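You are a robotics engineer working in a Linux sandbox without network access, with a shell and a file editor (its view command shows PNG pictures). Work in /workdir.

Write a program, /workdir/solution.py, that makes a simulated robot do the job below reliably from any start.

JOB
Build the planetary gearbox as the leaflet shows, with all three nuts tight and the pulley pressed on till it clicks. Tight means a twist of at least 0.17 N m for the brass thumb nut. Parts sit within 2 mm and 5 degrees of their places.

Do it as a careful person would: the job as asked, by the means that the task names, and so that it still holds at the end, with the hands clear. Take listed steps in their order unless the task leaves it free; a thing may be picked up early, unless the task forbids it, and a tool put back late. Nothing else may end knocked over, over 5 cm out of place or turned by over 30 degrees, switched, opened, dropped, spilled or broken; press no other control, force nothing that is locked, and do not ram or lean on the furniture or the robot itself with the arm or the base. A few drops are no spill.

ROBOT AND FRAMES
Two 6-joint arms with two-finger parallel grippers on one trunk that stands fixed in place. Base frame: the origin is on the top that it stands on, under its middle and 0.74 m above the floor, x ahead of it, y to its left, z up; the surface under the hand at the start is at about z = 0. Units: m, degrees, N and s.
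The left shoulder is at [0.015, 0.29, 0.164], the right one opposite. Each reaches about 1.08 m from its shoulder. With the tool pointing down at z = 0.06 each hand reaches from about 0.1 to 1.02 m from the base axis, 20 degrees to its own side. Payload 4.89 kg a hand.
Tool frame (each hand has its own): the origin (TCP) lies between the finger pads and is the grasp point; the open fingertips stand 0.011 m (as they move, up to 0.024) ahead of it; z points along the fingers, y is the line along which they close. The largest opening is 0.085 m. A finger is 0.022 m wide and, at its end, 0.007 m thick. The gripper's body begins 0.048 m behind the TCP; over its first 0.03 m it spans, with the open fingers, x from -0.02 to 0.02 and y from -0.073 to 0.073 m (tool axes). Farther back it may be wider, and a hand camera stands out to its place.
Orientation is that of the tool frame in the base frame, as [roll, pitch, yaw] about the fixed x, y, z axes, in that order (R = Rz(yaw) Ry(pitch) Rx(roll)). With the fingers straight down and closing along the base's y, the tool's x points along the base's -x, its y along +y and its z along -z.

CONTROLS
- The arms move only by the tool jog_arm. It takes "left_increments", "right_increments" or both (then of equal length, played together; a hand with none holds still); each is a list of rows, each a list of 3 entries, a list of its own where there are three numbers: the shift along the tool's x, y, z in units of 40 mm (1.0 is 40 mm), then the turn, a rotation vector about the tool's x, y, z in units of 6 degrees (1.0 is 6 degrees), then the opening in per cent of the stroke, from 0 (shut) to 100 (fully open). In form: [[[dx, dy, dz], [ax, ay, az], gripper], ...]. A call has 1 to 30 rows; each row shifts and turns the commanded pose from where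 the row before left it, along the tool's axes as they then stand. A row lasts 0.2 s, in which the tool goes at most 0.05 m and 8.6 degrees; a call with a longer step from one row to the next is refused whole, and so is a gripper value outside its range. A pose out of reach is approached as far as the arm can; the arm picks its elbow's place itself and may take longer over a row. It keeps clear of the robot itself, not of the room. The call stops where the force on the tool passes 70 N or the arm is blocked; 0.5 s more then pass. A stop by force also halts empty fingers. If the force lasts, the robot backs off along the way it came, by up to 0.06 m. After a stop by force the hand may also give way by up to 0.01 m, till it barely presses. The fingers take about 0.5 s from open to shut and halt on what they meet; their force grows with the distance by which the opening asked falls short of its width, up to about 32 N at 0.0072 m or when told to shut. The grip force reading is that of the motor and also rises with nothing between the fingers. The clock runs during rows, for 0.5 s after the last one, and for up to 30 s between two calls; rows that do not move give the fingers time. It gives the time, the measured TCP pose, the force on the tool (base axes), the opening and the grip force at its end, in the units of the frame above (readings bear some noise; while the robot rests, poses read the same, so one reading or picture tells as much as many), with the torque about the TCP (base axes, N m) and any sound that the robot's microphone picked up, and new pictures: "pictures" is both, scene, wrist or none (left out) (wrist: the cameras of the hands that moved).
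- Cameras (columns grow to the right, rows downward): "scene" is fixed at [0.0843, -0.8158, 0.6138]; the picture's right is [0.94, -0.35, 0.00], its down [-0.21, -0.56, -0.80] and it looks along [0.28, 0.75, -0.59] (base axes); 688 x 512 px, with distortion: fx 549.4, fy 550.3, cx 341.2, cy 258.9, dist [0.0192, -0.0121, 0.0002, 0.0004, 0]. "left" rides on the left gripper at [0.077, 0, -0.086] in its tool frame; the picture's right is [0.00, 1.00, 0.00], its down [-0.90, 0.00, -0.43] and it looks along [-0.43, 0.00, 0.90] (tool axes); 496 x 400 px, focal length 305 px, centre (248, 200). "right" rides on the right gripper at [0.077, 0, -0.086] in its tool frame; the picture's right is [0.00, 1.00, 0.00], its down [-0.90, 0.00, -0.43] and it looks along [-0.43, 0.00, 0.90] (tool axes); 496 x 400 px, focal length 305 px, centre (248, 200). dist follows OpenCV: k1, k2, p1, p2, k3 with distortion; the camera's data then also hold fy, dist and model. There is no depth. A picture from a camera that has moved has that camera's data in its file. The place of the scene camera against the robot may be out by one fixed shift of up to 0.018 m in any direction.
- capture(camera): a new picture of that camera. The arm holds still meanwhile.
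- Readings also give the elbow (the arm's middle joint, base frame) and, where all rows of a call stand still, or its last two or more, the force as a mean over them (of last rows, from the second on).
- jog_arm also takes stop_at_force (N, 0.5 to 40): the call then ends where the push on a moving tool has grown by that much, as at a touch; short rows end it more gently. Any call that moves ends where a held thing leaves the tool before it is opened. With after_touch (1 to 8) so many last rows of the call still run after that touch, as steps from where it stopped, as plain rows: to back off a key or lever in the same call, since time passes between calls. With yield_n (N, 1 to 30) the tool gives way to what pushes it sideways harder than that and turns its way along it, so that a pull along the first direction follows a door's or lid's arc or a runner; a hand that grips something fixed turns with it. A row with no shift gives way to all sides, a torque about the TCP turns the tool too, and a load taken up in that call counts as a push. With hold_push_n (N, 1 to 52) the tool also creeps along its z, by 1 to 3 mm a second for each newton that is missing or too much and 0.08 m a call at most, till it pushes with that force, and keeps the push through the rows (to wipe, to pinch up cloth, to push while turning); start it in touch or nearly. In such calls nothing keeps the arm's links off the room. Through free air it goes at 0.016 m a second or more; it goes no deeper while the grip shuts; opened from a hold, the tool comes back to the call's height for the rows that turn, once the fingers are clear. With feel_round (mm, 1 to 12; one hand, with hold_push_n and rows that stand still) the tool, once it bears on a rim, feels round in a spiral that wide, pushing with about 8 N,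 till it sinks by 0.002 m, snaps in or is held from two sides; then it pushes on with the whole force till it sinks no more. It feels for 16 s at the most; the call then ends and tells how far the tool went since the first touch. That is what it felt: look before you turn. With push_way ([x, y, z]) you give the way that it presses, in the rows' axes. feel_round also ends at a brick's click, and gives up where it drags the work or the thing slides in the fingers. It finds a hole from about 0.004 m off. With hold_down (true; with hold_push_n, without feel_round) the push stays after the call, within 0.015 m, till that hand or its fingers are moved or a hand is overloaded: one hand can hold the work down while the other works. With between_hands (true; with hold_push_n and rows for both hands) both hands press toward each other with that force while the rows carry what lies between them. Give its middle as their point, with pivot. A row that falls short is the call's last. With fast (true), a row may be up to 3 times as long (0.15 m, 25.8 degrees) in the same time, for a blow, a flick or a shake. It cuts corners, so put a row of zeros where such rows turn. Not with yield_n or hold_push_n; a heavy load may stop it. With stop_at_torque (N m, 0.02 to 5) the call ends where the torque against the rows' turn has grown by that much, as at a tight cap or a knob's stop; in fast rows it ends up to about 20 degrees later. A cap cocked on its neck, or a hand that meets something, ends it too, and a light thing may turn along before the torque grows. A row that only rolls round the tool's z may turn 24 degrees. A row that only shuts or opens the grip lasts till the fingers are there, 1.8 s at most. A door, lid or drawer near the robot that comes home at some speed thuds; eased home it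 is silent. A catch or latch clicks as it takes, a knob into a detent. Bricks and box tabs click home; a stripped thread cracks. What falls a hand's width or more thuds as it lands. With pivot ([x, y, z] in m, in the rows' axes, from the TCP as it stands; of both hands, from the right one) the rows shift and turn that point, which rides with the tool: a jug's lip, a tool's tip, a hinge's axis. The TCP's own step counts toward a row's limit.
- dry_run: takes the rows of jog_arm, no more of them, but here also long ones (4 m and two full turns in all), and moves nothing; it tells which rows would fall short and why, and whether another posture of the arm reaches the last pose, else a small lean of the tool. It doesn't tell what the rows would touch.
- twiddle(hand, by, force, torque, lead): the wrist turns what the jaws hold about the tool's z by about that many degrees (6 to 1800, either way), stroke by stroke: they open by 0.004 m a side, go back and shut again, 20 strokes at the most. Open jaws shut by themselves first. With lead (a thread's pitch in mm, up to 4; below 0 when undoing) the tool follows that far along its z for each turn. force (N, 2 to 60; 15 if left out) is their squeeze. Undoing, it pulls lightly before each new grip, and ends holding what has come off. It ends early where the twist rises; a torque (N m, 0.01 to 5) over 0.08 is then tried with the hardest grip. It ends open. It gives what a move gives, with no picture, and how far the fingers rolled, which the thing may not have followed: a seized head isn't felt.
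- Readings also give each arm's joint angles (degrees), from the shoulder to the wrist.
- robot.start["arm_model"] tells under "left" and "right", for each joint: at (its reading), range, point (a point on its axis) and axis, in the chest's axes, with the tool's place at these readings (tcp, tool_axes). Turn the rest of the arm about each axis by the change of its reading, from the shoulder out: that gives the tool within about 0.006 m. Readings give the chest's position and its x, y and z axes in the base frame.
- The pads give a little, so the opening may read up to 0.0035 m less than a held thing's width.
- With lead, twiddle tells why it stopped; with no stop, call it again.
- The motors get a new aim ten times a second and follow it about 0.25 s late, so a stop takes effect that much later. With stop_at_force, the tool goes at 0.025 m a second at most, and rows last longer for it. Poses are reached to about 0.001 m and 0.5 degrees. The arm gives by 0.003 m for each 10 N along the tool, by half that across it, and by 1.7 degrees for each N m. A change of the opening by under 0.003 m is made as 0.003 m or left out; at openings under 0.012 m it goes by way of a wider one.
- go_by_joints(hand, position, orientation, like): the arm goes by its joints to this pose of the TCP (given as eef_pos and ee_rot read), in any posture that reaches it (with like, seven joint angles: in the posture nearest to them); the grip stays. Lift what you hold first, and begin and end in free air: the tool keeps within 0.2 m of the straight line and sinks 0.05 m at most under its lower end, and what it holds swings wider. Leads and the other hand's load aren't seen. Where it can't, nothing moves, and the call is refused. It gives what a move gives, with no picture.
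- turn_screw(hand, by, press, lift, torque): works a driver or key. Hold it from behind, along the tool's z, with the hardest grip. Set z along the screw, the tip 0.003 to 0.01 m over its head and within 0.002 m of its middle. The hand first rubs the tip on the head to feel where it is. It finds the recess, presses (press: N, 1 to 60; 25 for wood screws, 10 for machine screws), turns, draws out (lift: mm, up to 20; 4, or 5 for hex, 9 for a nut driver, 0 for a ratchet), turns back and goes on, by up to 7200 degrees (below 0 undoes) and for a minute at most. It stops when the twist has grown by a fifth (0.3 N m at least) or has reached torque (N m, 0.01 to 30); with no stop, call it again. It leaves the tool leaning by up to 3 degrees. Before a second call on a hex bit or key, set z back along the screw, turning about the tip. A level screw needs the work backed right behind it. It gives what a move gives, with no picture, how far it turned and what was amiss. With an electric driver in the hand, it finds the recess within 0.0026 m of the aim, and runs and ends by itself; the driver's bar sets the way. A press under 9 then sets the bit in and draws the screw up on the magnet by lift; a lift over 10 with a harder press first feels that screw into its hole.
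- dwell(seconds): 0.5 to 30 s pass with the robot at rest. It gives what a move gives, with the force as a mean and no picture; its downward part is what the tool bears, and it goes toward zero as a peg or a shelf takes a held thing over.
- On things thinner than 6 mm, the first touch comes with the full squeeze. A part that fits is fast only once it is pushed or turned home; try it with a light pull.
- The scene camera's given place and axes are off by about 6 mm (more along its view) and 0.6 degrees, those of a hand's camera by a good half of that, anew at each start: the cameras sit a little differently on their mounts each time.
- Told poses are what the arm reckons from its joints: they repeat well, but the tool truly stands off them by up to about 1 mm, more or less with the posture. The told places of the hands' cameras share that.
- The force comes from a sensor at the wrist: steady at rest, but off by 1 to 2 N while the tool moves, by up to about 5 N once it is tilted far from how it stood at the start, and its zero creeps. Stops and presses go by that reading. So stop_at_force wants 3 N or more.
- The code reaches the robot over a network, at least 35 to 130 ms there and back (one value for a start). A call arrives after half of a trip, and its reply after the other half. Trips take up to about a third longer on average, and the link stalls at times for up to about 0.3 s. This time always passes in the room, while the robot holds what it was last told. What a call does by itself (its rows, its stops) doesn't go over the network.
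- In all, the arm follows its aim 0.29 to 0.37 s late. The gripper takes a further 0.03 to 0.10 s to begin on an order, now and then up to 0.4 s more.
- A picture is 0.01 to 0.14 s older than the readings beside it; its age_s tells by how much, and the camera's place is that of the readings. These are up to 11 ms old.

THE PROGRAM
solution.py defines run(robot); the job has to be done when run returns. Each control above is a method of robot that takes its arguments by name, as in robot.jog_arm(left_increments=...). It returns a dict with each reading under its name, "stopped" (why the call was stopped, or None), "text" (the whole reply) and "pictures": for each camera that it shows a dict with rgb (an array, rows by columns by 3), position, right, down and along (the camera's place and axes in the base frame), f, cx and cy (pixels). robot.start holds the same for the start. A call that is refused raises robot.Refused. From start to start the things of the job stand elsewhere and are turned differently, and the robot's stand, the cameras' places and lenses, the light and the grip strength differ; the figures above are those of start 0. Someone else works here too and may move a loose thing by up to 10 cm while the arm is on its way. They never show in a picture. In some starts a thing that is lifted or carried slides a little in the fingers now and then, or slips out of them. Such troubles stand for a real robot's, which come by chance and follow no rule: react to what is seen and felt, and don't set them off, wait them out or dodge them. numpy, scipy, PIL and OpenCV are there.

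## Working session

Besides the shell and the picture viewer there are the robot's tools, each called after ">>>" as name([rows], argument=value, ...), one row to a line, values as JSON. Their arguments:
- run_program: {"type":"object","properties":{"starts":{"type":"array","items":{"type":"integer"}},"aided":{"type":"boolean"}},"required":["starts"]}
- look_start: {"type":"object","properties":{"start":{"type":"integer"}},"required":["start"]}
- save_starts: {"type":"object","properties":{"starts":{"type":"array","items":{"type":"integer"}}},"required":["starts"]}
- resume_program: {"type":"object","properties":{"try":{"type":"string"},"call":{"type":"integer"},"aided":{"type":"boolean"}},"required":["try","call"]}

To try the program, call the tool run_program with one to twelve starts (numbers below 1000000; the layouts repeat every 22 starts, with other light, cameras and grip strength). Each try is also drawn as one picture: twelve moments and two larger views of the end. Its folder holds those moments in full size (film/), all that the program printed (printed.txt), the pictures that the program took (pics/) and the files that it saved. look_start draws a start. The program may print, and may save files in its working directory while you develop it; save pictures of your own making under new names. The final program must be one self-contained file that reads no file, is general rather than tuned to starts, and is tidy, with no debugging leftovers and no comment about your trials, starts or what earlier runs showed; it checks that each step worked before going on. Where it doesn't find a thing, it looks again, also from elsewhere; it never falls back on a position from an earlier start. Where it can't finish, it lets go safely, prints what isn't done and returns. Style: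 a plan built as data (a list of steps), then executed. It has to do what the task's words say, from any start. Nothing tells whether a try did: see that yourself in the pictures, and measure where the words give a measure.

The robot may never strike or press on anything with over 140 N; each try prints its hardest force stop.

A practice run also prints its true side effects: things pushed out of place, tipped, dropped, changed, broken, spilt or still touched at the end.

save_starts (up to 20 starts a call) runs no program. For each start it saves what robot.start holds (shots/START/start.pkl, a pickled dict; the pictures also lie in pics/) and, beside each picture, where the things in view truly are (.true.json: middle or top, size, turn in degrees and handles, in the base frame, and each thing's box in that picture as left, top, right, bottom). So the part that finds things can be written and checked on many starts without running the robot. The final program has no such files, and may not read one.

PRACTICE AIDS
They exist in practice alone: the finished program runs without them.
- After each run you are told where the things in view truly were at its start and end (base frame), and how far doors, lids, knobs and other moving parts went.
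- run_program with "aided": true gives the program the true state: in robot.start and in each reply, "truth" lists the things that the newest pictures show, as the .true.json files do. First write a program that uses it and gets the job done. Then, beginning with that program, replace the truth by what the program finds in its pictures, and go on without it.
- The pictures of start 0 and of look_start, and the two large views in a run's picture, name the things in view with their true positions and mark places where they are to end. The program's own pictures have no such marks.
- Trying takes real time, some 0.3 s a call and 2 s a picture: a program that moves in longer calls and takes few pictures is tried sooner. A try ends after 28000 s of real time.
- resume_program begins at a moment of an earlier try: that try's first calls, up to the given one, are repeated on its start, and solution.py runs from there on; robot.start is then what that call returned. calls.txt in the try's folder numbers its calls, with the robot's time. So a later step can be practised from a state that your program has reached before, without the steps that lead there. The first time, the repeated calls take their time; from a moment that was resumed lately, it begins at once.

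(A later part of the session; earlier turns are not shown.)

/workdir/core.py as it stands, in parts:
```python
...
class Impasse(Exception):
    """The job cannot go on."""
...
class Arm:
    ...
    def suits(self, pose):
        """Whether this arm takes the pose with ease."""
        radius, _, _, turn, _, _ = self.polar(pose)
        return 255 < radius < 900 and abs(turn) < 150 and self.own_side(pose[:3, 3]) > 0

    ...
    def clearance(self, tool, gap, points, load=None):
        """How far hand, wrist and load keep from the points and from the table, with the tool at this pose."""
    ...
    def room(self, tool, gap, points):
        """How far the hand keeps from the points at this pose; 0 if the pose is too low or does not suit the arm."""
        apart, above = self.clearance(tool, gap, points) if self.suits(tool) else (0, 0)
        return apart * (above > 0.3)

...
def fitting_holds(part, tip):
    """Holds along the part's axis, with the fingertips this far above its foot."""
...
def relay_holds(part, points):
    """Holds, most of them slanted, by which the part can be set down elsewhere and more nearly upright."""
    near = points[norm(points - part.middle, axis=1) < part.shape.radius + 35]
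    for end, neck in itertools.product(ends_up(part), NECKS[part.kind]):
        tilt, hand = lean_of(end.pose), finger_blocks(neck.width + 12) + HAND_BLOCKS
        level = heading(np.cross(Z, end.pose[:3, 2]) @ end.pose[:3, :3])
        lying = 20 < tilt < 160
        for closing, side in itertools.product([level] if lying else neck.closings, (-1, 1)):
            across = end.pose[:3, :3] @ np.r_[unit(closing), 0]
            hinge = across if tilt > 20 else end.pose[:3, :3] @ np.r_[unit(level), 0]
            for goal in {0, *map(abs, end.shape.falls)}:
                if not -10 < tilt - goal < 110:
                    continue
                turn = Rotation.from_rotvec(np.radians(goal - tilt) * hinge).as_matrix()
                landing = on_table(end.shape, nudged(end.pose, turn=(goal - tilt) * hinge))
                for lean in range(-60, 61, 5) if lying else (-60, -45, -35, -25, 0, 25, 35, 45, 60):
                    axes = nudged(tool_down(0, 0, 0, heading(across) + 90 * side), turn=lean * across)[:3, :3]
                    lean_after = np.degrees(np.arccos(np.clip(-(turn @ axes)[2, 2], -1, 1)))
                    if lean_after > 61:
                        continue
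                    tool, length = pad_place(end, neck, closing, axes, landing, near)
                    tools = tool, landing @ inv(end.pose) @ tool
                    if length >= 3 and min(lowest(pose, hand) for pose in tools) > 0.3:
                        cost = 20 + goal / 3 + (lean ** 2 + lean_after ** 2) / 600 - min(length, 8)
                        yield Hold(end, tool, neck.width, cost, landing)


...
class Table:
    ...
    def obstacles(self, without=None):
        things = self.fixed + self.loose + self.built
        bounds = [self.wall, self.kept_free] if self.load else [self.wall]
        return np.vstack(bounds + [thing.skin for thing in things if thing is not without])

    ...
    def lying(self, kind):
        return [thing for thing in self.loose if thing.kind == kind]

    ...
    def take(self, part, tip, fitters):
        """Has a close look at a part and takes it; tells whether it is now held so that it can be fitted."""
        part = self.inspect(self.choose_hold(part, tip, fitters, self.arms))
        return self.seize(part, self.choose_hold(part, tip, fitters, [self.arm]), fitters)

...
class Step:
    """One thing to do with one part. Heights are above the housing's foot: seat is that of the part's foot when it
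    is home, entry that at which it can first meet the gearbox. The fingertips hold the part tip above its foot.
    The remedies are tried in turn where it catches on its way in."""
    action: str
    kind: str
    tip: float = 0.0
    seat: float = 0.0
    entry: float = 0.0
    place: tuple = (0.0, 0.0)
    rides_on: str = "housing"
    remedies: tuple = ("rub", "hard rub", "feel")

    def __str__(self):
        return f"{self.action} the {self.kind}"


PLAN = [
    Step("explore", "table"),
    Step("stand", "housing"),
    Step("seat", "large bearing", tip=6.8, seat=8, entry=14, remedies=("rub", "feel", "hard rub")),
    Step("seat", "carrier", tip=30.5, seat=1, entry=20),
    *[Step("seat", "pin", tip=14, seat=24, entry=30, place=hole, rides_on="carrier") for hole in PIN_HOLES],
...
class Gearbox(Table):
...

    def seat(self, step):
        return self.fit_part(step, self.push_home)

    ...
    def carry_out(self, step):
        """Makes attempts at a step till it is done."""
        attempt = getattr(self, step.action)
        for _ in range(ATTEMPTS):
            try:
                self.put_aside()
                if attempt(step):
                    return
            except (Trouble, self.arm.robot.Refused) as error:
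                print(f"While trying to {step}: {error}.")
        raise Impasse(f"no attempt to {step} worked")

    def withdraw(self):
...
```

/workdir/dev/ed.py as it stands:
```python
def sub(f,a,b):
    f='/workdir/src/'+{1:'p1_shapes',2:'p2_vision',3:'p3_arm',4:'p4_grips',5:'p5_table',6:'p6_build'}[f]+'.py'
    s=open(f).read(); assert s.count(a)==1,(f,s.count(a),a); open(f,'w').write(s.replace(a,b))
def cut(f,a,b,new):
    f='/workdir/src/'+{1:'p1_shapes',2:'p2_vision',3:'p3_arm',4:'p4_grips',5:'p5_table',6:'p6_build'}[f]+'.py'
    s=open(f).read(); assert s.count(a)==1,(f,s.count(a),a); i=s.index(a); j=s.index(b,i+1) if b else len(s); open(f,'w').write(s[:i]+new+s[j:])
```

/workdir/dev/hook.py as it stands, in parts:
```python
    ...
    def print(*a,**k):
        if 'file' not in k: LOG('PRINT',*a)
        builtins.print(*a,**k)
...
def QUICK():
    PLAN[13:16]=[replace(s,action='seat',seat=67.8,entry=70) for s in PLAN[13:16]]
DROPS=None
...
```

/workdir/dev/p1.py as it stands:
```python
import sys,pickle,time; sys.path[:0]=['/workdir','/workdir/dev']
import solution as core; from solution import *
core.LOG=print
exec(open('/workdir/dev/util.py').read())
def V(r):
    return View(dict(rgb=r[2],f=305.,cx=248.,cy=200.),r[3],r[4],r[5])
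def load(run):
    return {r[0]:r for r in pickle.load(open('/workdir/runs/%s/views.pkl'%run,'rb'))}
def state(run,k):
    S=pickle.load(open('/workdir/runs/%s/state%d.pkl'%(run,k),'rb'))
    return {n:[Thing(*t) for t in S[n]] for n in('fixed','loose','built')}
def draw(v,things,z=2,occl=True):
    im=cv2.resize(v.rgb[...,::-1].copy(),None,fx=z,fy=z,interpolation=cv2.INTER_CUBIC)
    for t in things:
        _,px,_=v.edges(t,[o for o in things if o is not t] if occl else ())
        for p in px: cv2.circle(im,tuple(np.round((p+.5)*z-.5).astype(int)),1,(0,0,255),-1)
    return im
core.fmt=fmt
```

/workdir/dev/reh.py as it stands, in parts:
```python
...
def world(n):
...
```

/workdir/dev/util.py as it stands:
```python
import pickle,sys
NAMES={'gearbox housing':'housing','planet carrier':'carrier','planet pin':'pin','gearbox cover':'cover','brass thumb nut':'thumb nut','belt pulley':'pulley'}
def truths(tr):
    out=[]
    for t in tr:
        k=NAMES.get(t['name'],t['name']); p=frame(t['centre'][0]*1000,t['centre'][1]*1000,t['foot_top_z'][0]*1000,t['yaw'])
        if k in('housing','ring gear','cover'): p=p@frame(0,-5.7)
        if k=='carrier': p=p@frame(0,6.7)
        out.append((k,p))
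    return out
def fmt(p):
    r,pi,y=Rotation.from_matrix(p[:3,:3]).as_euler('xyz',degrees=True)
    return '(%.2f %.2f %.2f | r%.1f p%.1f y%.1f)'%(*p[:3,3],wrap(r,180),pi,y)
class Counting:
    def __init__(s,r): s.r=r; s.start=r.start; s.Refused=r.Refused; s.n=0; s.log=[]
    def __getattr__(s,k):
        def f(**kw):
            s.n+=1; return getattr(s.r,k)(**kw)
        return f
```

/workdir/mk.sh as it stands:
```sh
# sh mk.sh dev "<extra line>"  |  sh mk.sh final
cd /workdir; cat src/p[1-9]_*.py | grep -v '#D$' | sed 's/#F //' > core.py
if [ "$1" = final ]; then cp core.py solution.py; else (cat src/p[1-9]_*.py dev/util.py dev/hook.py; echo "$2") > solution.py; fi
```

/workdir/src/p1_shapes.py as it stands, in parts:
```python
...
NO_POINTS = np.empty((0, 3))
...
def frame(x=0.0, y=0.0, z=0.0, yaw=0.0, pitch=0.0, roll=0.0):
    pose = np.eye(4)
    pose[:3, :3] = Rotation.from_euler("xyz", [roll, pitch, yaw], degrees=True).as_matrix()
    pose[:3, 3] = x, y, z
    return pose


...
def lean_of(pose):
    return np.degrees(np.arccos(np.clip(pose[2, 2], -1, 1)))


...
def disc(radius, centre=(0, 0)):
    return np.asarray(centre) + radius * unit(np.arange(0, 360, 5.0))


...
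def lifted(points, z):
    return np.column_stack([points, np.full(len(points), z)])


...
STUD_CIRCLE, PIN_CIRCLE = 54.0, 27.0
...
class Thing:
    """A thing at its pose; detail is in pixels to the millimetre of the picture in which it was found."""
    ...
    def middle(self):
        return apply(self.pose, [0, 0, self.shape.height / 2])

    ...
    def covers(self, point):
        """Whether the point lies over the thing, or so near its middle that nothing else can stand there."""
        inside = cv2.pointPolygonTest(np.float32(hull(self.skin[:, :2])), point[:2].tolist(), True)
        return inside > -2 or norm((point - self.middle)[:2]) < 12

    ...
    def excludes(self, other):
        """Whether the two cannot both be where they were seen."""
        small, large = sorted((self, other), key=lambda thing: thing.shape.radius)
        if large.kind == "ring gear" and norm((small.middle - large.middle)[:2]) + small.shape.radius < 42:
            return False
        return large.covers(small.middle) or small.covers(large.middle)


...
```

```bash
cd /workdir && sed -n '/===== 7/,$p' runs/028_start458/log.txt | grep -v "gearbox by\|carrier (" | cut -c1-200 | head -60; echo; sed -n '/===== 16/,$p' runs/028_start455/log.txt | grep -v "gearbox by\|carrier (" | cut -c1-260 | head -20
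```

```text
[90 281s 322r] ===== 7 ring gear
[92 286s 327r] found [('ring gear', '(311.62 -146.11 0.00 | r0.0 p0.0 y34.9)', np.float64(0.74)), ('pulley', '(201.17 -203.46 0.00 | r0.0 p0.0 y3.2)', np.float64(0.77)), ('thumb nut', '(459.10 -152.88
[93 286s 328r] hold left (362.33 -141.80 27.36 | r0.0 p0.0 y94.9) 23.2 14 direct part (311.62 -146.11 0.00 | r0.0 p0.0 y34.9)
[96 293s 331r] grip 23.1 22.8 err (0.12 -0.32 0.06 | r0.1 p-0.4 y0.2) None
[97 296s 335r] held (-0.08 -50.90 27.39 | r0.3 p0.3 y59.8) best (-0.21 -51.16 27.98 | r-0.1 p0.4 y59.6) other (-0.24 -51.17 28.01 | r-0.1 p0.4 y59.6) [0.71 0.71] 0.0
[98 299s 339r] DROPPED 0.51
[102 304s 342r] SLIP ring gear (304.73 -11.15 74.25 | r0.3 p0.2 y28.1) gearbox [-0.  1. 47.] []
[105 310s 356r] found [('small bearing', '(159.12 -67.80 0.00 | r0.0 p0.0 y-0.8)', np.float64(0.85)), ('pulley', '(201.98 -203.02 0.00 | r0.0 p0.0 y-1.6)', np.float64(0.72)), ('planet gear', '(464.17 
[105 310s 356r]   lies ([0.294, -0.041, 0.036], [-0.004, 0.077], -92.0, 28)
[105 310s 356r] PRINT While trying to seat the ring gear: the ring gear slipped out of the fingers.
[109 333s 374r] stray votes 0.44 [311. -84.   9.]
[109 333s 1537r] stray ('(323.53 -71.37 7.62 | r63.9 p-4.6 y9.8)', array([324.4, -77.6,  10.7]), 64, np.float64(0.22))
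[109 333s 1537r]   truly None
[120 407s 1578r] found [('planet gear', '(431.99 226.54 0.00 | r0.0 p0.0 y1.5)', np.float64(0.65))]
[120 407s 1583r] found [('shaft rest', '(311.04 169.85 0.00 | r0.0 p0.0 y90.2)', np.float64(0.86)), ('planet gear', '(431.58 226.22 0.00 | r0.0 p0.0 y2.0)', np.float64(0.56)), ('thumb nut', '(415.08 2
[120 407s 1588r] found [('planet gear', '(430.61 226.04 0.00 | r0.0 p0.0 y1.6)', np.float64(0.57)), ('planet gear', '(464.74 -49.95 0.00 | r0.0 p0.0 y6.5)', np.float64(0.59)), ('thumb nut', '(459.88 -
[120 407s 1596r] found [('shaft rest', '(309.68 170.24 0.00 | r0.0 p0.0 y90.2)', np.float64(0.83)), ('planet gear', '(463.41 -49.58 0.00 | r0.0 p0.0 y6.0)', np.float64(0.63)), ('planet gear', '(429.87
[120 407s 1598r] found [('planet gear', '(431.11 227.46 0.00 | r0.0 p0.0 y1.7)', np.float64(0.64)), ('planet gear', '(109.47 11.90 0.00 | r0.0 p0.0 y6.9)', np.float64(0.69))]
[120 407s 1599r] found [('thumb nut', '(419.19 -302.88 0.00 | r0.0 p0.0 y0.5)', np.float64(0.8)), ('thumb nut', '(457.84 -154.54 0.00 | r0.0 p0.0 y0.2)', np.float64(0.78))]
[120 407s 1602r] found [('cover', '(354.92 -438.54 0.00 | r0.0 p0.0 y85.8)', np.float64(0.74)), ('thumb nut', '(419.76 -301.64 0.00 | r0.0 p0.0 y-0.1)', np.float64(0.81)), ('sun gear', '(260.77 -317.9
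[120 407s 1605r] found [('planet gear', '(463.82 -50.89 0.00 | r0.0 p0.0 y6.3)', np.float64(0.51)), ('thumb nut', '(420.07 -302.21 0.00 | r0.0 p0.0 y0.2)', np.float64(0.78)), ('thumb nut', '(413.08 21
[120 407s 1612r] found [('ring gear', '(289.07 -37.40 0.00 | r0.0 p0.0 y27.9)', np.float64(0.38)), ('pulley', '(201.02 -203.86 0.00 | r0.0 p0.0 y1.6)', np.float64(0.76)), ('planet gear', '(463.56 -50.
[120 407s 1615r] found [('pulley', '(201.41 -203.33 0.00 | r0.0 p0.0 y-0.0)', np.float64(0.8)), ('small bearing', '(158.33 -67.88 0.00 | r0.0 p0.0 y-0.4)', np.float64(0.76)), ('sun gear', '(262.10 -31
[120 407s 1617r] PRINT While trying to seat the ring gear: the ring gear cannot be gripped where it lies.
[125 445s 1644r] stray votes 0.44 [311. -87.   6.]
[125 445s 2828r] stray ('(322.99 -71.99 6.45 | r63.4 p-13.2 y14.0)', array([323.8, -78.2,   9.5]), 64, np.float64(0.23))
[125 445s 2828r]   truly None
[134 508s 2872r] found [('planet gear', '(430.90 226.33 0.00 | r0.0 p0.0 y1.5)', np.float64(0.53)), ('thumb nut', '(414.38 23.01 0.00 | r0.0 p0.0 y0.5)', np.float64(0.8))]
[134 508s 2873r] found [('shaft rest', '(310.20 171.00 0.00 | r0.0 p0.0 y90.2)', np.float64(0.82)), ('planet gear', '(463.76 -48.13 0.00 | r0.0 p0.0 y6.4)', np.float64(0.61)), ('planet gear', '(430.51
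[134 508s 2877r] found [('shaft rest', '(310.00 171.09 0.00 | r0.0 p0.0 y90.2)', np.float64(0.81)), ('planet gear', '(109.24 11.92 -0.00 | r0.0 p0.0 y6.9)', np.float64(0.65)), ('small bearing', '(158.
[134 508s 2879r] found [('planet gear', '(109.21 12.17 0.00 | r0.0 p0.0 y6.8)', np.float64(0.68)), ('small bearing', '(158.88 -65.74 0.00 | r0.0 p0.0 y0.5)', np.float64(0.84))]
[134 508s 2880r] found [('planet gear', '(463.52 -51.39 0.00 | r0.0 p0.0 y6.0)', np.float64(0.53)), ('thumb nut', '(412.83 20.65 0.00 | r0.0 p0.0 y-0.0)', np.float64(0.77)), ('thumb nut', '(419.95 -30
[134 508s 2884r] found [('cover', '(355.45 -439.58 0.00 | r0.0 p0.0 y85.7)', np.float64(0.8)), ('ring gear', '(289.85 -37.16 0.00 | r0.0 p0.0 y26.1)', np.float64(0.41)), ('planet gear', '(463.41 -51.4
[134 508s 2889r] found [('ring gear', '(295.53 -36.81 0.00 | r0.0 p0.0 y7.7)', np.float64(0.36)), ('planet gear', '(108.67 10.35 0.00 | r0.0 p0.0 y6.1)', np.float64(0.6)), ('pulley', '(201.20 -203.76 
[134 508s 2891r] found [('pulley', '(200.85 -203.07 0.00 | r0.0 p0.0 y-0.0)', np.float64(0.83)), ('planet gear', '(108.29 11.34 0.00 | r0.0 p0.0 y6.6)', np.float64(0.57)), ('small bearing', '(158.02 -
[134 508s 2892r] PRINT While trying to seat the ring gear: the ring gear cannot be gripped where it lies.
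[139 548s 2919r] stray votes 0.44 [312. -57.   3.]
[139 548s 3446r] stray ('(289.71 -33.76 -13.89 | r65.8 p11.0 y-41.1)', array([285.9, -38.9, -11.1]), 66, np.float64(0.26))
[139 548s 3446r]   truly None
[150 622s 3497r] found [('planet gear', '(432.03 226.68 0.00 | r0.0 p0.0 y1.6)', np.float64(0.63))]
[150 622s 3498r] found [('shaft rest', '(311.42 170.70 0.00 | r0.0 p0.0 y90.3)', np.float64(0.87)), ('planet gear', '(431.62 227.23 0.00 | r0.0 p0.0 y1.4)', np.float64(0.57))]
[150 622s 3499r] found [('planet gear', '(430.28 226.74 0.00 | r0.0 p0.0 y1.6)', np.float64(0.59)), ('planet gear', '(464.35 -49.20 0.00 | r0.0 p0.0 y6.9)', np.float64(0.57)), ('thumb nut', '(459.59 -
[150 622s 3500r] found [('shaft rest', '(309.60 170.40 0.00 | r0.0 p0.0 y90.2)', np.float64(0.82)), ('carrier', '(323.82 -56.30 0.00 | r0.0 p0.0 y80.5)', np.float64(0.3)), ('planet gear', '(463.43 -49
[150 622s 3500r] found [('planet gear', '(431.42 227.42 0.00 | r0.0 p0.0 y1.4)', np.float64(0.61)), ('planet gear', '(109.38 12.08 0.00 | r0.0 p0.0 y6.4)', np.float64(0.68))]
[150 622s 3500r] found [('thumb nut', '(419.38 -302.87 0.00 | r0.0 p0.0 y0.6)', np.float64(0.79)), ('thumb nut', '(458.02 -154.90 0.00 | r0.0 p0.0 y0.2)', np.float64(0.77))]
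[150 622s 3501r] found [('cover', '(354.83 -438.92 0.00 | r0.0 p0.0 y85.9)', np.float64(0.74)), ('thumb nut', '(419.58 -301.97 0.00 | r0.0 p0.0 y0.2)', np.float64(0.81)), ('sun gear', '(260.55 -318.45
[150 622s 3501r] found [('planet gear', '(463.75 -50.76 0.00 | r0.0 p0.0 y6.5)', np.float64(0.51)), ('thumb nut', '(419.97 -302.44 0.00 | r0.0 p0.0 y0.1)', np.float64(0.78)), ('thumb nut', '(412.91 21
[150 622s 3503r] found [('ring gear', '(288.81 -36.72 0.00 | r0.0 p0.0 y28.5)', np.float64(0.37)), ('pulley', '(200.99 -203.57 0.00 | r0.0 p0.0 y-0.0)', np.float64(0.75)), ('planet gear', '(463.67 -50
[150 622s 3503r] found [('pulley', '(201.26 -203.20 0.00 | r0.0 p0.0 y0.2)', np.float64(0.82)), ('small bearing', '(158.31 -67.66 0.00 | r0.0 p0.0 y-0.8)', np.float64(0.76)), ('sun gear', '(261.97 -31
[150 622s 3504r] PRINT While trying to seat the ring gear: the ring gear cannot be gripped where it lies.
[155 655s 3528r] stray votes 0.45 [311. -57.   3.]
[155 655s 3895r] stray ('(292.65 -35.70 -14.48 | r4.8 p-66.3 y50.0)', array([289. , -41. , -11.7]), 66, np.float64(0.26))
[155 655s 3895r]   truly None
[164 718s 3936r] found [('planet gear', '(430.67 226.15 -0.00 | r0.0 p0.0 y1.6)', np.float64(0.53)), ('thumb nut', '(414.22 22.86 0.00 | r0.0 p0.0 y0.5)', np.float64(0.8))]
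[164 718s 3937r] found [('shaft rest', '(310.47 170.81 0.00 | r0.0 p0.0 y90.1)', np.float64(0.83)), ('planet gear', '(464.21 -48.61 0.00 | r0.0 p0.0 y6.1)', np.float64(0.59)), ('planet gear', '(430.78
[164 718s 3939r] found [('shaft rest', '(310.18 171.06 0.00 | r0.0 p0.0 y90.1)', np.float64(0.81)), ('planet gear', '(109.57 11.61 0.00 | r0.0 p0.0 y6.8)', np.float64(0.68)), ('small bearing', '(159.3
[164 718s 3940r] found [('planet gear', '(108.97 12.09 0.00 | r0.0 p0.0 y6.4)', np.float64(0.66)), ('small bearing', '(158.64 -65.81 0.00 | r0.0 p0.0 y0.6)', np.float64(0.83))]
[164 718s 3940r] found [('planet gear', '(463.79 -51.68 0.00 | r0.0 p0.0 y6.0)', np.float64(0.56)), ('thumb nut', '(413.17 20.39 0.00 | r0.0 p0.0 y-0.2)', np.float64(0.77)), ('thumb nut', '(420.02 -30
[164 718s 3942r] found [('cover', '(355.12 -438.84 0.00 | r0.0 p0.0 y85.5)', np.float64(0.8)), ('ring gear', '(289.46 -36.35 0.00 | r0.0 p0.0 y26.2)', np.float64(0.41)), ('pulley', '(200.36 -203.69 0.
[164 718s 3944r] found [('planet gear', '(108.42 10.42 0.00 | r0.0 p0.0 y6.2)', np.float64(0.62)), ('ring gear', '(298.38 -37.66 0.00 | r0.0 p0.0 y21.5)', np.float64(0.37)), ('pulley', '(201.04 -203.7

[351 1150s 2936r] ===== 16 small bearing
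[354 1150s 2941r] PRINT While trying to seat the small bearing: the small bearing cannot be gripped where it lies.
[358 1173s 2958r] stray votes 0.02 [ 180. -129.   75.]
[358 1173s 2958r]   truly None
[360 1181s 2971r] found [('shaft rest', '(307.57 239.32 0.00 | r0.0 p0.0 y89.7)', np.float64(0.6)), ('small bearing', '(82.21 -78.06 0.00 | r0.0 p0.0 y0.3)', np.float64(0.72))]
[363 1181s 2979r] PRINT While trying to seat the small bearing: the small bearing cannot be gripped where it lies.
[367 1204s 2995r] stray votes 0.03 [183. -65.  45.]
[367 1204s 2995r]   truly None
[370 1204s 3003r] PRINT While trying to seat the small bearing: the small bearing cannot be gripped where it lies.
[374 1226s 3019r] stray votes 0.17 [ 87. -83.  15.]
[374 1226s 3045r] stray ('(82.39 -77.10 -1.29 | r0.7 p-0.4 y-11.4)', array([ 82.3, -77.2,   3.7]), 1, np.float64(0.76))
[374 1226s 3045r]   truly None
[377 1226s 3058r] PRINT While trying to seat the small bearing: the small bearing cannot be gripped where it lies.
[381 1260s 3076r] stray votes 0.12 [243.  16.  51.]
[381 1260s 3101r] stray ('(241.69 21.32 47.14 | r87.7 p-1.0 y-110.2)', array([237. ,  23. ,  47.3]), 88, np.float64(0.19))
[381 1260s 3101r]   truly None
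[384 1260s 3116r] PRINT While trying to seat the small bearing: the small bearing cannot be gripped where it lies.
[388 1293s 3132r] stray votes 0.15 [ 168. -119.  105.]
[388 1293s 3159r] stray ('(167.83 -115.07 85.55 | r79.8 p2.7 y-42.8)', array([ 164.5, -118.7,   86.4]), 80, np.float64(0.17))
[388 1293s 3160r]   truly None
```

```bash
cd /workdir && cat /tmp/bash_jobs.1000/7cef8e0e4d59/stdout; cat dev/reh.py; python3 - <<'E'
import sys; sys.path.insert(0,'/workdir/dev')
from p1 import *
for k in (1,16):
    S=state('028_start455',k); print([(t.kind,t.middle.round().tolist()) for t in S['loose']+S['built'][:1] if t.kind in('small bearing','housing','pulley')])
E
```

```text
441:73 carrier 42s TRUE ([308.0, 9.0, 33.0], 43) -> FOUND stray (319.90 -3.31 19.96 | r24.9 p-36.0 y-102.1) [313.6   9.5  35.4] 43 0.68
441:266 planet gear 49s TRUE ([291.0, 28.0, 49.0], 66) -> FOUND stray (280.28 29.68 44.93 | r67.1 p-15.5 y90.2) [290.4  28.6  49.1] 68 0.53
442:169 ring gear 77s TRUE ([270.0, -2.0, 39.0], 32) -> FOUND stray (276.20 1.08 32.30 | r23.0 p-22.4 y-91.5) [273.5   3.6  38.3] 32 0.68
442:309 cover 102s TRUE ([328.0, 11.0, 49.0], 68) -> FOUND stray (317.21 0.56 46.40 | r67.7 p-3.4 y152.6) [323.4  11.9  51.7] 68 0.58
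442:407 thumb nut 24s TRUE ([257.0, -35.0, 73.0], 90) -> FOUND stray (263.14 -34.54 71.98 | r87.9 p-6.8 y-80.0) [256.2 -35.7  72.2] 88 0.59
442:526 small bearing 31s TRUE ([303.0, -33.0, 85.0], 85) -> FOUND stray (307.87 -36.06 84.28 | r-84.4 p-2.7 y-116.2) [303.4 -33.9  83.8] 96 0.66
446:259 cover 94s TRUE ([372.0, -21.0, 49.0], 59) -> FOUND stray (360.68 -11.36 44.15 | r-30.4 p-53.8 y-160.2) [372.3 -14.7  51.3] 59 0.59
446:304 thumb nut 25s TRUE ([272.0, 12.0, 75.0], 0) -> FOUND stray (271.06 12.58 67.78 | r-2.3 p4.0 y-72.1) [271.5  12.2  74.8] 5 0.69
442:50 large bearing 11s TRUE None -> none stray (209.19 76.91 -0.84 | r0.2 p0.7 y1.8) [209.3  76.9   5.2] 1 0.58
454:55 carrier 42s TRUE ([285.0, 65.0, 22.0], 0) -> FOUND stray (292.26 65.38 3.13 | r-0.1 p1.1 y154.3) [291.9  65.5  24.1] 1 0.69
455:151 ring gear 67s TRUE ([207.0, -42.0, 38.0], 29) -> FOUND stray (208.42 -46.61 29.66 | r12.2 p-26.5 y177.7) [211.5 -45.3  35.8] 29 0.63
456:312 cover 93s TRUE ([422.0, 85.0, 50.0], 61) -> FOUND stray (409.98 77.61 43.79 | r-20.2 p-58.9 y-103.4) [417.3  87.4  50.6] 61 0.61
456:422 small bearing 30s TRUE ([408.0, 32.0, 85.0], 96) -> FOUND stray (403.42 32.98 85.96 | r-82.5 p-19.8 y70.2) [408.2  31.5  85.3] 97 0.58
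457:213 sun gear 43s TRUE ([248.0, 38.0, 69.0], 23) -> FOUND stray (251.19 48.55 41.80 | r21.9 p1.4 y-20.1) [248.   38.   69.2] 22 0.48
457:249 cover 101s TRUE ([289.0, 81.0, 56.0], 60) -> FOUND stray (281.78 75.03 43.72 | r58.6 p-16.6 y150.2) [289.5  84.4  50.7] 60 0.57
458:109 ring gear 75s TRUE ([294.0, -41.0, 36.0], 28) -> FOUND stray (290.66 -37.79 28.71 | r16.5 p-22.5 y22.6) [289.  -40.6  34.9] 28 0.63
458:180 ring gear 81s TRUE ([297.0, -44.0, 35.0], 26) -> FOUND stray (293.06 -40.61 27.41 | r17.2 p-20.5 y24.8) [291.8 -43.5  33.7] 26 0.63
458:221 ring gear 99s TRUE ([300.0, -47.0, 35.0], 26) -> FOUND stray (295.33 -43.98 26.83 | r17.3 p-20.1 y27.4) [294.3 -46.9  33.1] 26 0.63
# offline rehearsal of the planning with perfect sight: python reh.py [layouts] [-d seed] (seed: parts moved / toppled)
import sys; sys.path[:0]=['/workdir','/workdir/dev']
import core, pickle, glob, re, time, os
from core import *
exec(open('/workdir/dev/util.py').read())
LAY=pickle.load(open('/workdir/dev/layouts.pkl','rb'))
EXTRA={0:(592,-62,0,310,170),1:(581,130,2,310,220),2:(602,-84,0,310,170),3:(614,-10,1,310,170),4:(614,5,0,310,220),5:(606,97,2,310,270),6:(536,118,-1,260,270),7:(610,-11,-1,310,170),8:(608,-26,3.5,310,170),9:(606,-55,0,310,170),10:(609,75,-3,310,270),11:(571,-38,0,260,220),12:(602,-15,-5,310,220),13:(602,-40,0,310,170),14:(613,123,-1,310,270),15:(618,76,1,310,220),16:(604,56,-5,310,220),17:(608,61,-4,310,270),18:(610,0,0,310,220),19:(570,0,0,260,270),20:(562,64,-2,260,220),21:(538,108,0,260,320)}
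PUL={8:(462,-240),13:(168,-193),16:(441,-80),17:(422,-24)}
MORE={}
class Rob:
    class Refused(Exception): pass
    def dry_run(s,**k): return dict(text='every row is in reach')
def put(arm,T):
    ro,pi,y=Rotation.from_matrix(T[:3,:3]).as_euler('xyz',degrees=True)
    arm.readings[arm.side+'_ee_rot']=[ro,pi,y]; arm.readings[arm.side+'_eef_pos']=T[:3,3]/1000
G=None; NOTE=[]; CHECK=False
def jog(self,*poses,**o):
    if self.opening>0: self.readings[self.side+'_grip_width']=self.opening/1000
    if CHECK and len(poses)>2:
        pts=G.obstacles(); way=[self.tool,*poses]
        worst=min(self.clearance(between(a,b,s),self.gap,pts,G.load)[0] for a,b in zip(way[1:],way[2:]) for s in (.5,1))
        rad=min(self.polar(p)[0] for p in way); own=min(self.own_side(p[:3,3]) for p in way); top=max(p[2,3] for p in way)
        if worst<2 or rad<240 or own<-15 or top>380: NOTE.append('<path %.0f r%.0f o%.0f z%.0f>'%(worst,rad,own,top))
    if poses: put(self,poses[-1])
    if self.opening==0: self.readings[self.side+'_grip_width']=getattr(G,'want',0)/1000
    return dict(stopped=None)
Arm.jog=jog; import types; Arm.look=lambda s,*p,**o:(s.move(*p),types.SimpleNamespace(tool=s.tool))[1]
class Reh(Gearbox):
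    def inspect(s,hold):
        part=hold.part
        s.look_from(s.station(hold) if hasattr(s,'station') else nudged(hold.tool, part.middle - hold.tool[:3, 3]) @ frame(-25, 0, -85 - part.shape.radius / 2))
        return min(s.loose,key=lambda t:norm(t.middle-part.middle))
    def pick(s,part,hold):
        s.want=hold.width; NOTE.append(s.arm.side[0]+('' if hold.landing is None else '~%d'%round(180-lean_of(hold.tool)))+('' if part.kind==s.now else '(%s)'%part.kind)); super().pick(part,hold)
    def stray(s,k): return None
    def measure(s,v): return True
    def confirm(s,p): s.built.append(p); s.put_on_record(); return True
    def push_home(s,step,home):
        put(s.arm,home); a=s.arm.clearance(home,s.width+7,np.vstack([t.skin for t in s.fixed+s.loose]))[0]
        if a<3: NOTE.append('<seat %.0f>'%a)
        return True
    run_down=push_home
    def press(s,step): return True
    def survey_views(s,st): return []
    def take_in_all(s,*a): pass
core.relocate=lambda t,*a:t; core.in_fingers=lambda t,v:(t,True)
core.print=lambda *a:NOTE.append('[%s]'%a[0][:50]) if not NOTE or a[0][:50] not in NOTE[-1] else None
def world(n):
    global G
    r=Rob(); r.start=pickle.load(open('/workdir/shots/%d/start.pkl'%n,'rb')); G=g=Reh(r)
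    lx,ly,lw,rx,ry=EXTRA[n]; foot=frame(lx,ly,0,lw)@frame(-96.5)
    g.fixed+=[Thing('leaflet',foot@frame(pitch=-63)),Thing('leaflet foot',foot)]
    g.wall = spread((700, 250), (Y, Z), 30) + [g.fixed[-1].skin[:, 0].max() + 10, 0, 250]
    for t,(k,p) in zip(LAY[n],truths(LAY[n])):
        if k in NECKS or k=='housing':
            if t['tilt']>5: p=nudged(SHAPES[k].resting(-57,t['yaw']),[*p[:2,3],0])
            g.loose.append(Thing(k,p,.7))
    if n in PUL: g.loose.append(Thing('pulley',frame(*PUL[n]),.7))
    g.loose+=[Thing(k,frame(x,y),.7) for k,x,y in MORE.get(n,[])]+[Thing('shaft rest',frame(rx,ry,0,90),.8)]
    for a in g.arms: put(a,tool_down(450,a.sign*600,300,180+a.sign*40))
    return g
def disturb(g,kind,rng,topple):
    t=g.candidate(kind)
    if kind=='housing': return
    pts=g.obstacles(t); tree=cKDTree(pts[pts[:,2]<70,:2])
    for _ in range(200):
        sh=t.shape; roll=rng.choice(sh.falls) if topple and sh.falls else 0
        c=t.middle[:2]+rng.uniform(20,100)*unit(rng.uniform(0,360)); u=t.at(nudged(sh.resting(roll,rng.uniform(0,360)),[*c,0]))
        if tree.query(u.skin[:,:2])[0].min()>4 and not any(o.covers(u.middle) for o in g.loose+g.built+g.fixed[2:] if o is not t) and c[0]>0 and min(norm(c-a.base) for a in g.arms)>130:
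            t.pose=u.pose; NOTE.append('{%d,%d r%d}'%(*c,roll)); return
def play(n,seed=None,topple=False):
    g=world(n); out=[]; rng=np.random.default_rng([n,seed or 0])
    for k,step in enumerate(PLAN[1:-1]):
        NOTE.clear(); g.now=step.kind
        if seed is not None: disturb(g,step.kind,rng,topple)
        try: g.carry_out(step); ok=True
        except Impasse as e:
            ok=False
            if g.load: g.loose.append(g.load.at(g.arm.tool@g.load.pose)); NOTE.append('HELD')
            t=g.loose[-1] if g.load else g.candidate(step.kind); NOTE.append('FAIL@%d,%d'%tuple(t.middle[:2])); g.load=None
            pickle.dump((n,k,[[(x.kind,x.pose,x.score) for x in L] for L in (g.fixed,g.loose,g.built)]),open('/workdir/v/fail_%d_%s_%d.pkl'%(n,seed,k),'wb'))
            g.loose.remove(t); g.built.append(Thing(step.kind,g.seat_of(step)))
        s=''.join(NOTE)
        if seed is None and len(s)>1 or not ok or '<' in s: out.append('%d:%s'%(k,s))
    return ' '.join(out)
if __name__=='__main__':
    a=sys.argv[1:]; seed=None; top='-t' in a; CHECK='-c' in a; a=[x for x in a if x not in('-t','-c')]
    if '-d' in a: i=a.index('-d'); seed=int(a[i+1]); del a[i:i+2]
    for n in map(int,a) if a else range(22):
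        t=time.time(); s=play(n,seed,top); print(n,s,'(%.0fs)'%(time.time()-t),flush=True)
[('pulley', [265.0, 39.0, 8.0]), ('housing', [179.0, -75.0, 34.0]), ('small bearing', [85.0, -77.0, 5.0])]
[('small bearing', [83.0, -78.0, 5.0]), ('pulley', [263.0, 39.0, 8.0]), ('housing', [177.0, -75.0, 34.0])]
```

```bash
cd /workdir && python3 dev/reh.py 15; cat > /tmp/y.py <<'E'
import sys; sys.path.insert(0,'/workdir/dev')
from reh import *
import reh
g=world(15)
S=pickle.load(open('/workdir/runs/028_start455/state16.pkl','rb'))
for k in('fixed','loose','built'): setattr(g,k,[Thing(*t) for t in S[k]])
print([(t.kind,t.middle.round().tolist(),round(t.score,2)) for t in g.loose], fmt(g.built[0].pose))
part=g.lying('small bearing')[0]; pts=g.obstacles(part)
for name,H in(('fit',list(fitting_holds(part,6))),('relay',list(relay_holds(part,pts))),('relay0',list(relay_holds(part,NO_POINTS)))):
    R=[]
    for h in H:
        for a in g.arms:
            R.append((round(a.room(h.tool,h.width+7,pts),1),a.side,a.suits(h.tool),fmt(h.tool),a.clearance(h.tool,h.width+7,pts)))
    R.sort(key=lambda r:-r[0]); print(name,len(H)); [print('  ',r) for r in R[:4]]
    R.sort(key=lambda r:-r[4][0]); [print('   *',r) for r in R[:3]]
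E
python3 /tmp/y.py; grep -n "small bearing" runs/028_start455/log.txt | cut -c1-50 | head -3; python3 -c "
import pickle
L=pickle.load(open('/workdir/dev/layouts.pkl','rb'))
print([(t['name'],t['centre'][:2]) for t in L[15] if 'bear' in t['name'] or 'hous' in t['name']])"
```

```text
15 5:l~25r 15:r~25r (42s)
[('shaft rest', [311.0, 220.0, 11.0], np.float64(0.86)), ('pin', [514.0, 197.0, 4.0], np.float64(0.43)), ('pin', [287.0, 120.0, 4.0], np.float64(0.39)), ('small bearing', [83.0, -78.0, 5.0], np.float64(0.82)), ('pulley', [263.0, 39.0, 8.0], np.float64(0.79))] (176.91 -74.73 -0.00 | r0.0 p0.0 y63.9)
fit 24
   (0, 'left', np.False_, '(82.62 -77.69 29.70 | r0.0 p0.0 y-90.6)', (np.float64(0.0), np.float64(6.7829611631091815)))
   (np.float64(0.0), 'right', np.True_, '(82.62 -77.69 29.70 | r0.0 p0.0 y-90.6)', (np.float64(0.0), np.float64(6.7829611631091815)))
   (0, 'left', np.False_, '(82.62 -77.69 29.70 | r0.0 p0.0 y89.4)', (np.float64(0.0), np.float64(6.7829611631091815)))
   (0, 'right', np.False_, '(82.62 -77.69 29.70 | r0.0 p0.0 y89.4)', (np.float64(0.0), np.float64(6.7829611631091815)))
   * (0, 'left', np.False_, '(82.62 -77.69 29.70 | r0.0 p0.0 y-90.6)', (np.float64(0.0), np.float64(6.7829611631091815)))
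   * (np.float64(0.0), 'right', np.True_, '(82.62 -77.69 29.70 | r0.0 p0.0 y-90.6)', (np.float64(0.0), np.float64(6.7829611631091815)))
   * (0, 'left', np.False_, '(82.62 -77.69 29.70 | r0.0 p0.0 y89.4)', (np.float64(0.0), np.float64(6.7829611631091815)))
relay 175
   (np.float64(3.2), 'right', np.True_, '(81.56 -78.74 27.14 | r0.0 p25.0 y-135.6)', (np.float64(3.179474674301143), np.float64(1.7228256527410721)))
   (np.float64(2.4), 'right', np.True_, '(74.19 -82.45 26.00 | r0.0 p-45.0 y29.4)', (np.float64(2.3542030024743923), np.float64(2.018103241907472)))
   (np.float64(2.4), 'right', np.True_, '(74.19 -82.45 26.00 | r0.0 p45.0 y-150.6)', (np.float64(2.354203002474378), np.float64(2.0181032419074683)))
   (0, 'left', np.False_, '(82.77 -62.90 22.78 | r0.0 p-60.0 y-90.6)', (np.float64(0.0), np.float64(-13.629496746930531)))
   * (0, 'left', np.False_, '(75.10 -90.43 22.78 | r0.0 p-60.0 y59.4)', (np.float64(15.50051988532265), np.float64(1.7934043702012694)))
   * (0, 'right', np.False_, '(75.10 -90.43 22.78 | r0.0 p-60.0 y59.4)', (np.float64(15.50051988532265), np.float64(-17.133250740109116)))
   * (0, 'left', np.False_, '(77.70 -86.03 26.00 | r0.0 p45.0 y-120.6)', (np.float64(12.860126070347405), np.float64(2.0181032419074683)))
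relay0 192
   (np.float64(3.2), 'right', np.True_, '(81.56 -78.74 27.14 | r0.0 p25.0 y-135.6)', (np.float64(3.179474674301143), np.float64(1.7228256527410721)))
   (np.float64(2.4), 'right', np.True_, '(74.19 -82.45 26.00 | r0.0 p-45.0 y29.4)', (np.float64(2.3542030024743923), np.float64(2.018103241907472)))
   (np.float64(2.4), 'right', np.True_, '(74.19 -82.45 26.00 | r0.0 p45.0 y-150.6)', (np.float64(2.354203002474378), np.float64(2.0181032419074683)))
   (0, 'left', np.False_, '(82.77 -62.90 22.78 | r0.0 p-60.0 y-90.6)', (np.float64(0.0), np.float64(-13.629496746930531)))
   * (0, 'left', np.False_, '(75.10 -90.43 22.78 | r0.0 p-60.0 y59.4)', (np.float64(15.50051988532265), np.float64(1.7934043702012694)))
   * (0, 'right', np.False_, '(75.10 -90.43 22.78 | r0.0 p-60.0 y59.4)', (np.float64(15.50051988532265), np.float64(-17.133250740109116)))
   * (0, 'left', np.False_, '(77.70 -86.03 26.00 | r0.0 p45.0 y-120.6)', (np.float64(12.860126070347405), np.float64(2.0181032419074683)))
14:[22 85s 108r] found [('shaft rest', '(311.16 21
15:[22 85s 110r] found [('housing', '(179.03 -74.5
18:[22 85s 123r] found [('housing', '(177.11 -74.1
[('gearbox housing', [0.178, -0.08]), ('large bearing', [0.435, 0.256]), ('small bearing', [0.083, -0.077])]
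```

```bash
cd /workdir && cat > /tmp/e.py <<'E'
from ed import *
sub(6,'''    Step("stand", "housing"),
''','''    Step("stand", "housing"),
    Step("clear", "housing's surroundings"),
''')
sub(6,'''    def seat(self, step):
''','''    def clear(self, step):
        """Moves away the parts that the growing gearbox would hem in before their turn comes."""
        def has_room(part, tip, points):
            points = np.vstack([points, self.obstacles(part)])
            return any(arm.room(hold.tool, hold.width + 7, points) > 3
                       for hold in fitting_holds(part, tip) for arm in self.arms)

        to_come = NO_POINTS
        for later in (later for later in PLAN if later.seat):
            for part in self.lying(later.kind):
                if not has_room(part, later.tip, to_come) and has_room(part, later.tip, NO_POINTS):
                    self.kept_free = lifted(disc(STUD_CIRCLE + 30, self.built[0].middle[:2]), 0)
                    self.take(part, later.tip, [])
                    return False
            seated = Thing(later.kind, self.built[0].pose @ frame(*later.place, later.seat))
            to_come = np.vstack([to_come, seated.skin])
        return True

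    def seat(self, step):
''')
sub(6,'''        raise Impasse(f"no attempt to {step} worked")
''','''        if not step.optional:
            raise Impasse(f"no attempt to {step} worked")
''')
sub(6,'''    remedies: tuple = ("rub", "hard rub", "feel")
''','''    remedies: tuple = ("rub", "hard rub", "feel")
    optional: bool = False
''')
sub(6,'''Step("clear", "housing's surroundings")''','''Step("clear", "housing's surroundings", optional=True)''')
sub(4,'''        lying = 20 < tilt < 160
''','''        lying = 20 < tilt < 160 and not neck.offset
''')
sub(4,'''hinge = across if tilt > 20 else''','''hinge = across if tilt > 20 and not neck.offset else''')
E
PYTHONPATH=dev python3 /tmp/e.py && sed -i 's/PLAN\[13:16\]/PLAN[14:17]/g' dev/hook.py && sh mk.sh dev "" && cat > /tmp/y.py <<'E'
import sys; sys.path.insert(0,'/workdir/dev')
from reh import *
import reh
P={'441:73':(319.90,-3.31,19.96,-102.1,-36.0,24.9),'441:266':(280.28,29.68,44.93,90.2,-15.5,67.1),'442:169':(276.20,1.08,32.30,-91.5,-22.4,23.0),'442:309':(317.21,0.56,46.40,152.6,-3.4,67.7),'455:151':(208.42,-46.61,29.66,177.7,-26.5,12.2),'457:213':(251.19,48.55,41.80,-20.1,1.4,21.9),'457:249':(281.78,75.03,43.72,150.2,-16.6,58.6),'458:109':(290.66,-37.79,28.71,22.6,-22.5,16.5),'458:221':(295.33,-43.98,26.83,27.4,-20.1,17.3)}
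for a,p in P.items():
    r,n=a.split(':'); g=world(int(r)%22); S=pickle.load(open('/workdir/runs/028_start%s/stray%s.pkl'%(r,n),'rb'))
    for k in('fixed','loose','built'): setattr(g,k,[Thing(*t) for t in S[k]])
    part=Thing(S['kind'],frame(*p)); g.loose=[t for t in g.loose if not(g.built[0].covers(t.middle) or part.excludes(t))]+[part]
    step=next(s for s in PLAN if s.kind==part.kind); pts=g.obstacles(part)
    print(a,part.kind,round(lean_of(part.pose)),end=' ')
    for name,H in(('fit',list(fitting_holds(part,step.tip))),('relay',list(relay_holds(part,pts)))):
        R=sorted((round(float(arm.room(h.tool,h.width+7,pts)),1) for h in H for arm in g.arms),reverse=True)
        print(name,len(H),R[:5],end=' ')
    print()
E
python3 /tmp/y.py; python3 dev/reh.py 15 8 12
```

```text
441:73 carrier 43 fit 24 [7.7, 7.7, 7.7, 7.1, 7.1] relay 32 [20.0, 20.0, 20.0, 19.2, 19.2] 
441:266 planet gear 68 fit 0 [] relay 21 [3.6, 3.6, 1.8, 1.8, 1.8] 
442:169 ring gear 32 fit 6 [3.2, 3.2, 3.2, 3.2, 0.0] relay 8 [11.9, 11.9, 2.3, 2.3, 1.9] 
442:309 cover 68 fit 0 [] relay 21 [15.1, 15.1, 15.1, 15.0, 15.0] 
455:151 ring gear 29 fit 6 [8.2, 8.2, 8.2, 0.0, 0.0] relay 13 [3.6, 3.1, 3.1, 2.8, 2.8] 
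457:213 sun gear 22 fit 24 [12.8, 12.8, 12.8, 11.6, 11.6] relay 40 [15.1, 15.1, 15.1, 14.8, 14.8] 
457:249 cover 60 fit 24 [16.9, 16.9, 16.9, 16.9, 16.7] relay 25 [13.3, 13.3, 13.3, 13.3, 13.3] 
458:109 ring gear 28 fit 6 [0.0, 0.0, 0.0, 0.0, 0.0] relay 6 [3.7, 3.7, 3.4, 3.4, 3.4] 
458:221 ring gear 26 fit 6 [0.0, 0.0, 0.0, 0.0, 0.0] relay 3 [1.9, 1.9, 1.9, 1.9, 1.7] 
15 1:r~0(small bearing) 6:l~25r (24s)
8 0:r~0(carrier)l~0(pin)l (34s)
12 2:[While trying to seat the large bearing: the large ]FAIL@220,330 3:l~25l 16:r~25r (36s)
```

```bash
cd /workdir && sh mk.sh dev "" && python3 -c "import solution" && cat dev/sum.sh
```

```text
for r in "$@"; do echo "== $r"; grep -E "=====|rubbed|felt|placed|lowered|PRINT|set down|twiddled|pressed" runs/$r/log.txt | sed -E 's/^\[([0-9]+) ([0-9]+)s [0-9]+r\] //' | awk '/=====/{printf " |%s",$2} /^lowered/{printf " L%.1f",$4} /^rubbed/{printf " R"} /^felt/{printf " FEEL"} /^set down/{printf " relay"} /^twiddled/{printf " T%.1f",$4} /^pressed/{printf " F%s",$2} /^placed/{printf " P%s",$9} /PRINT/{printf " [%s]",substr($0,7,60)}'; echo; done
```

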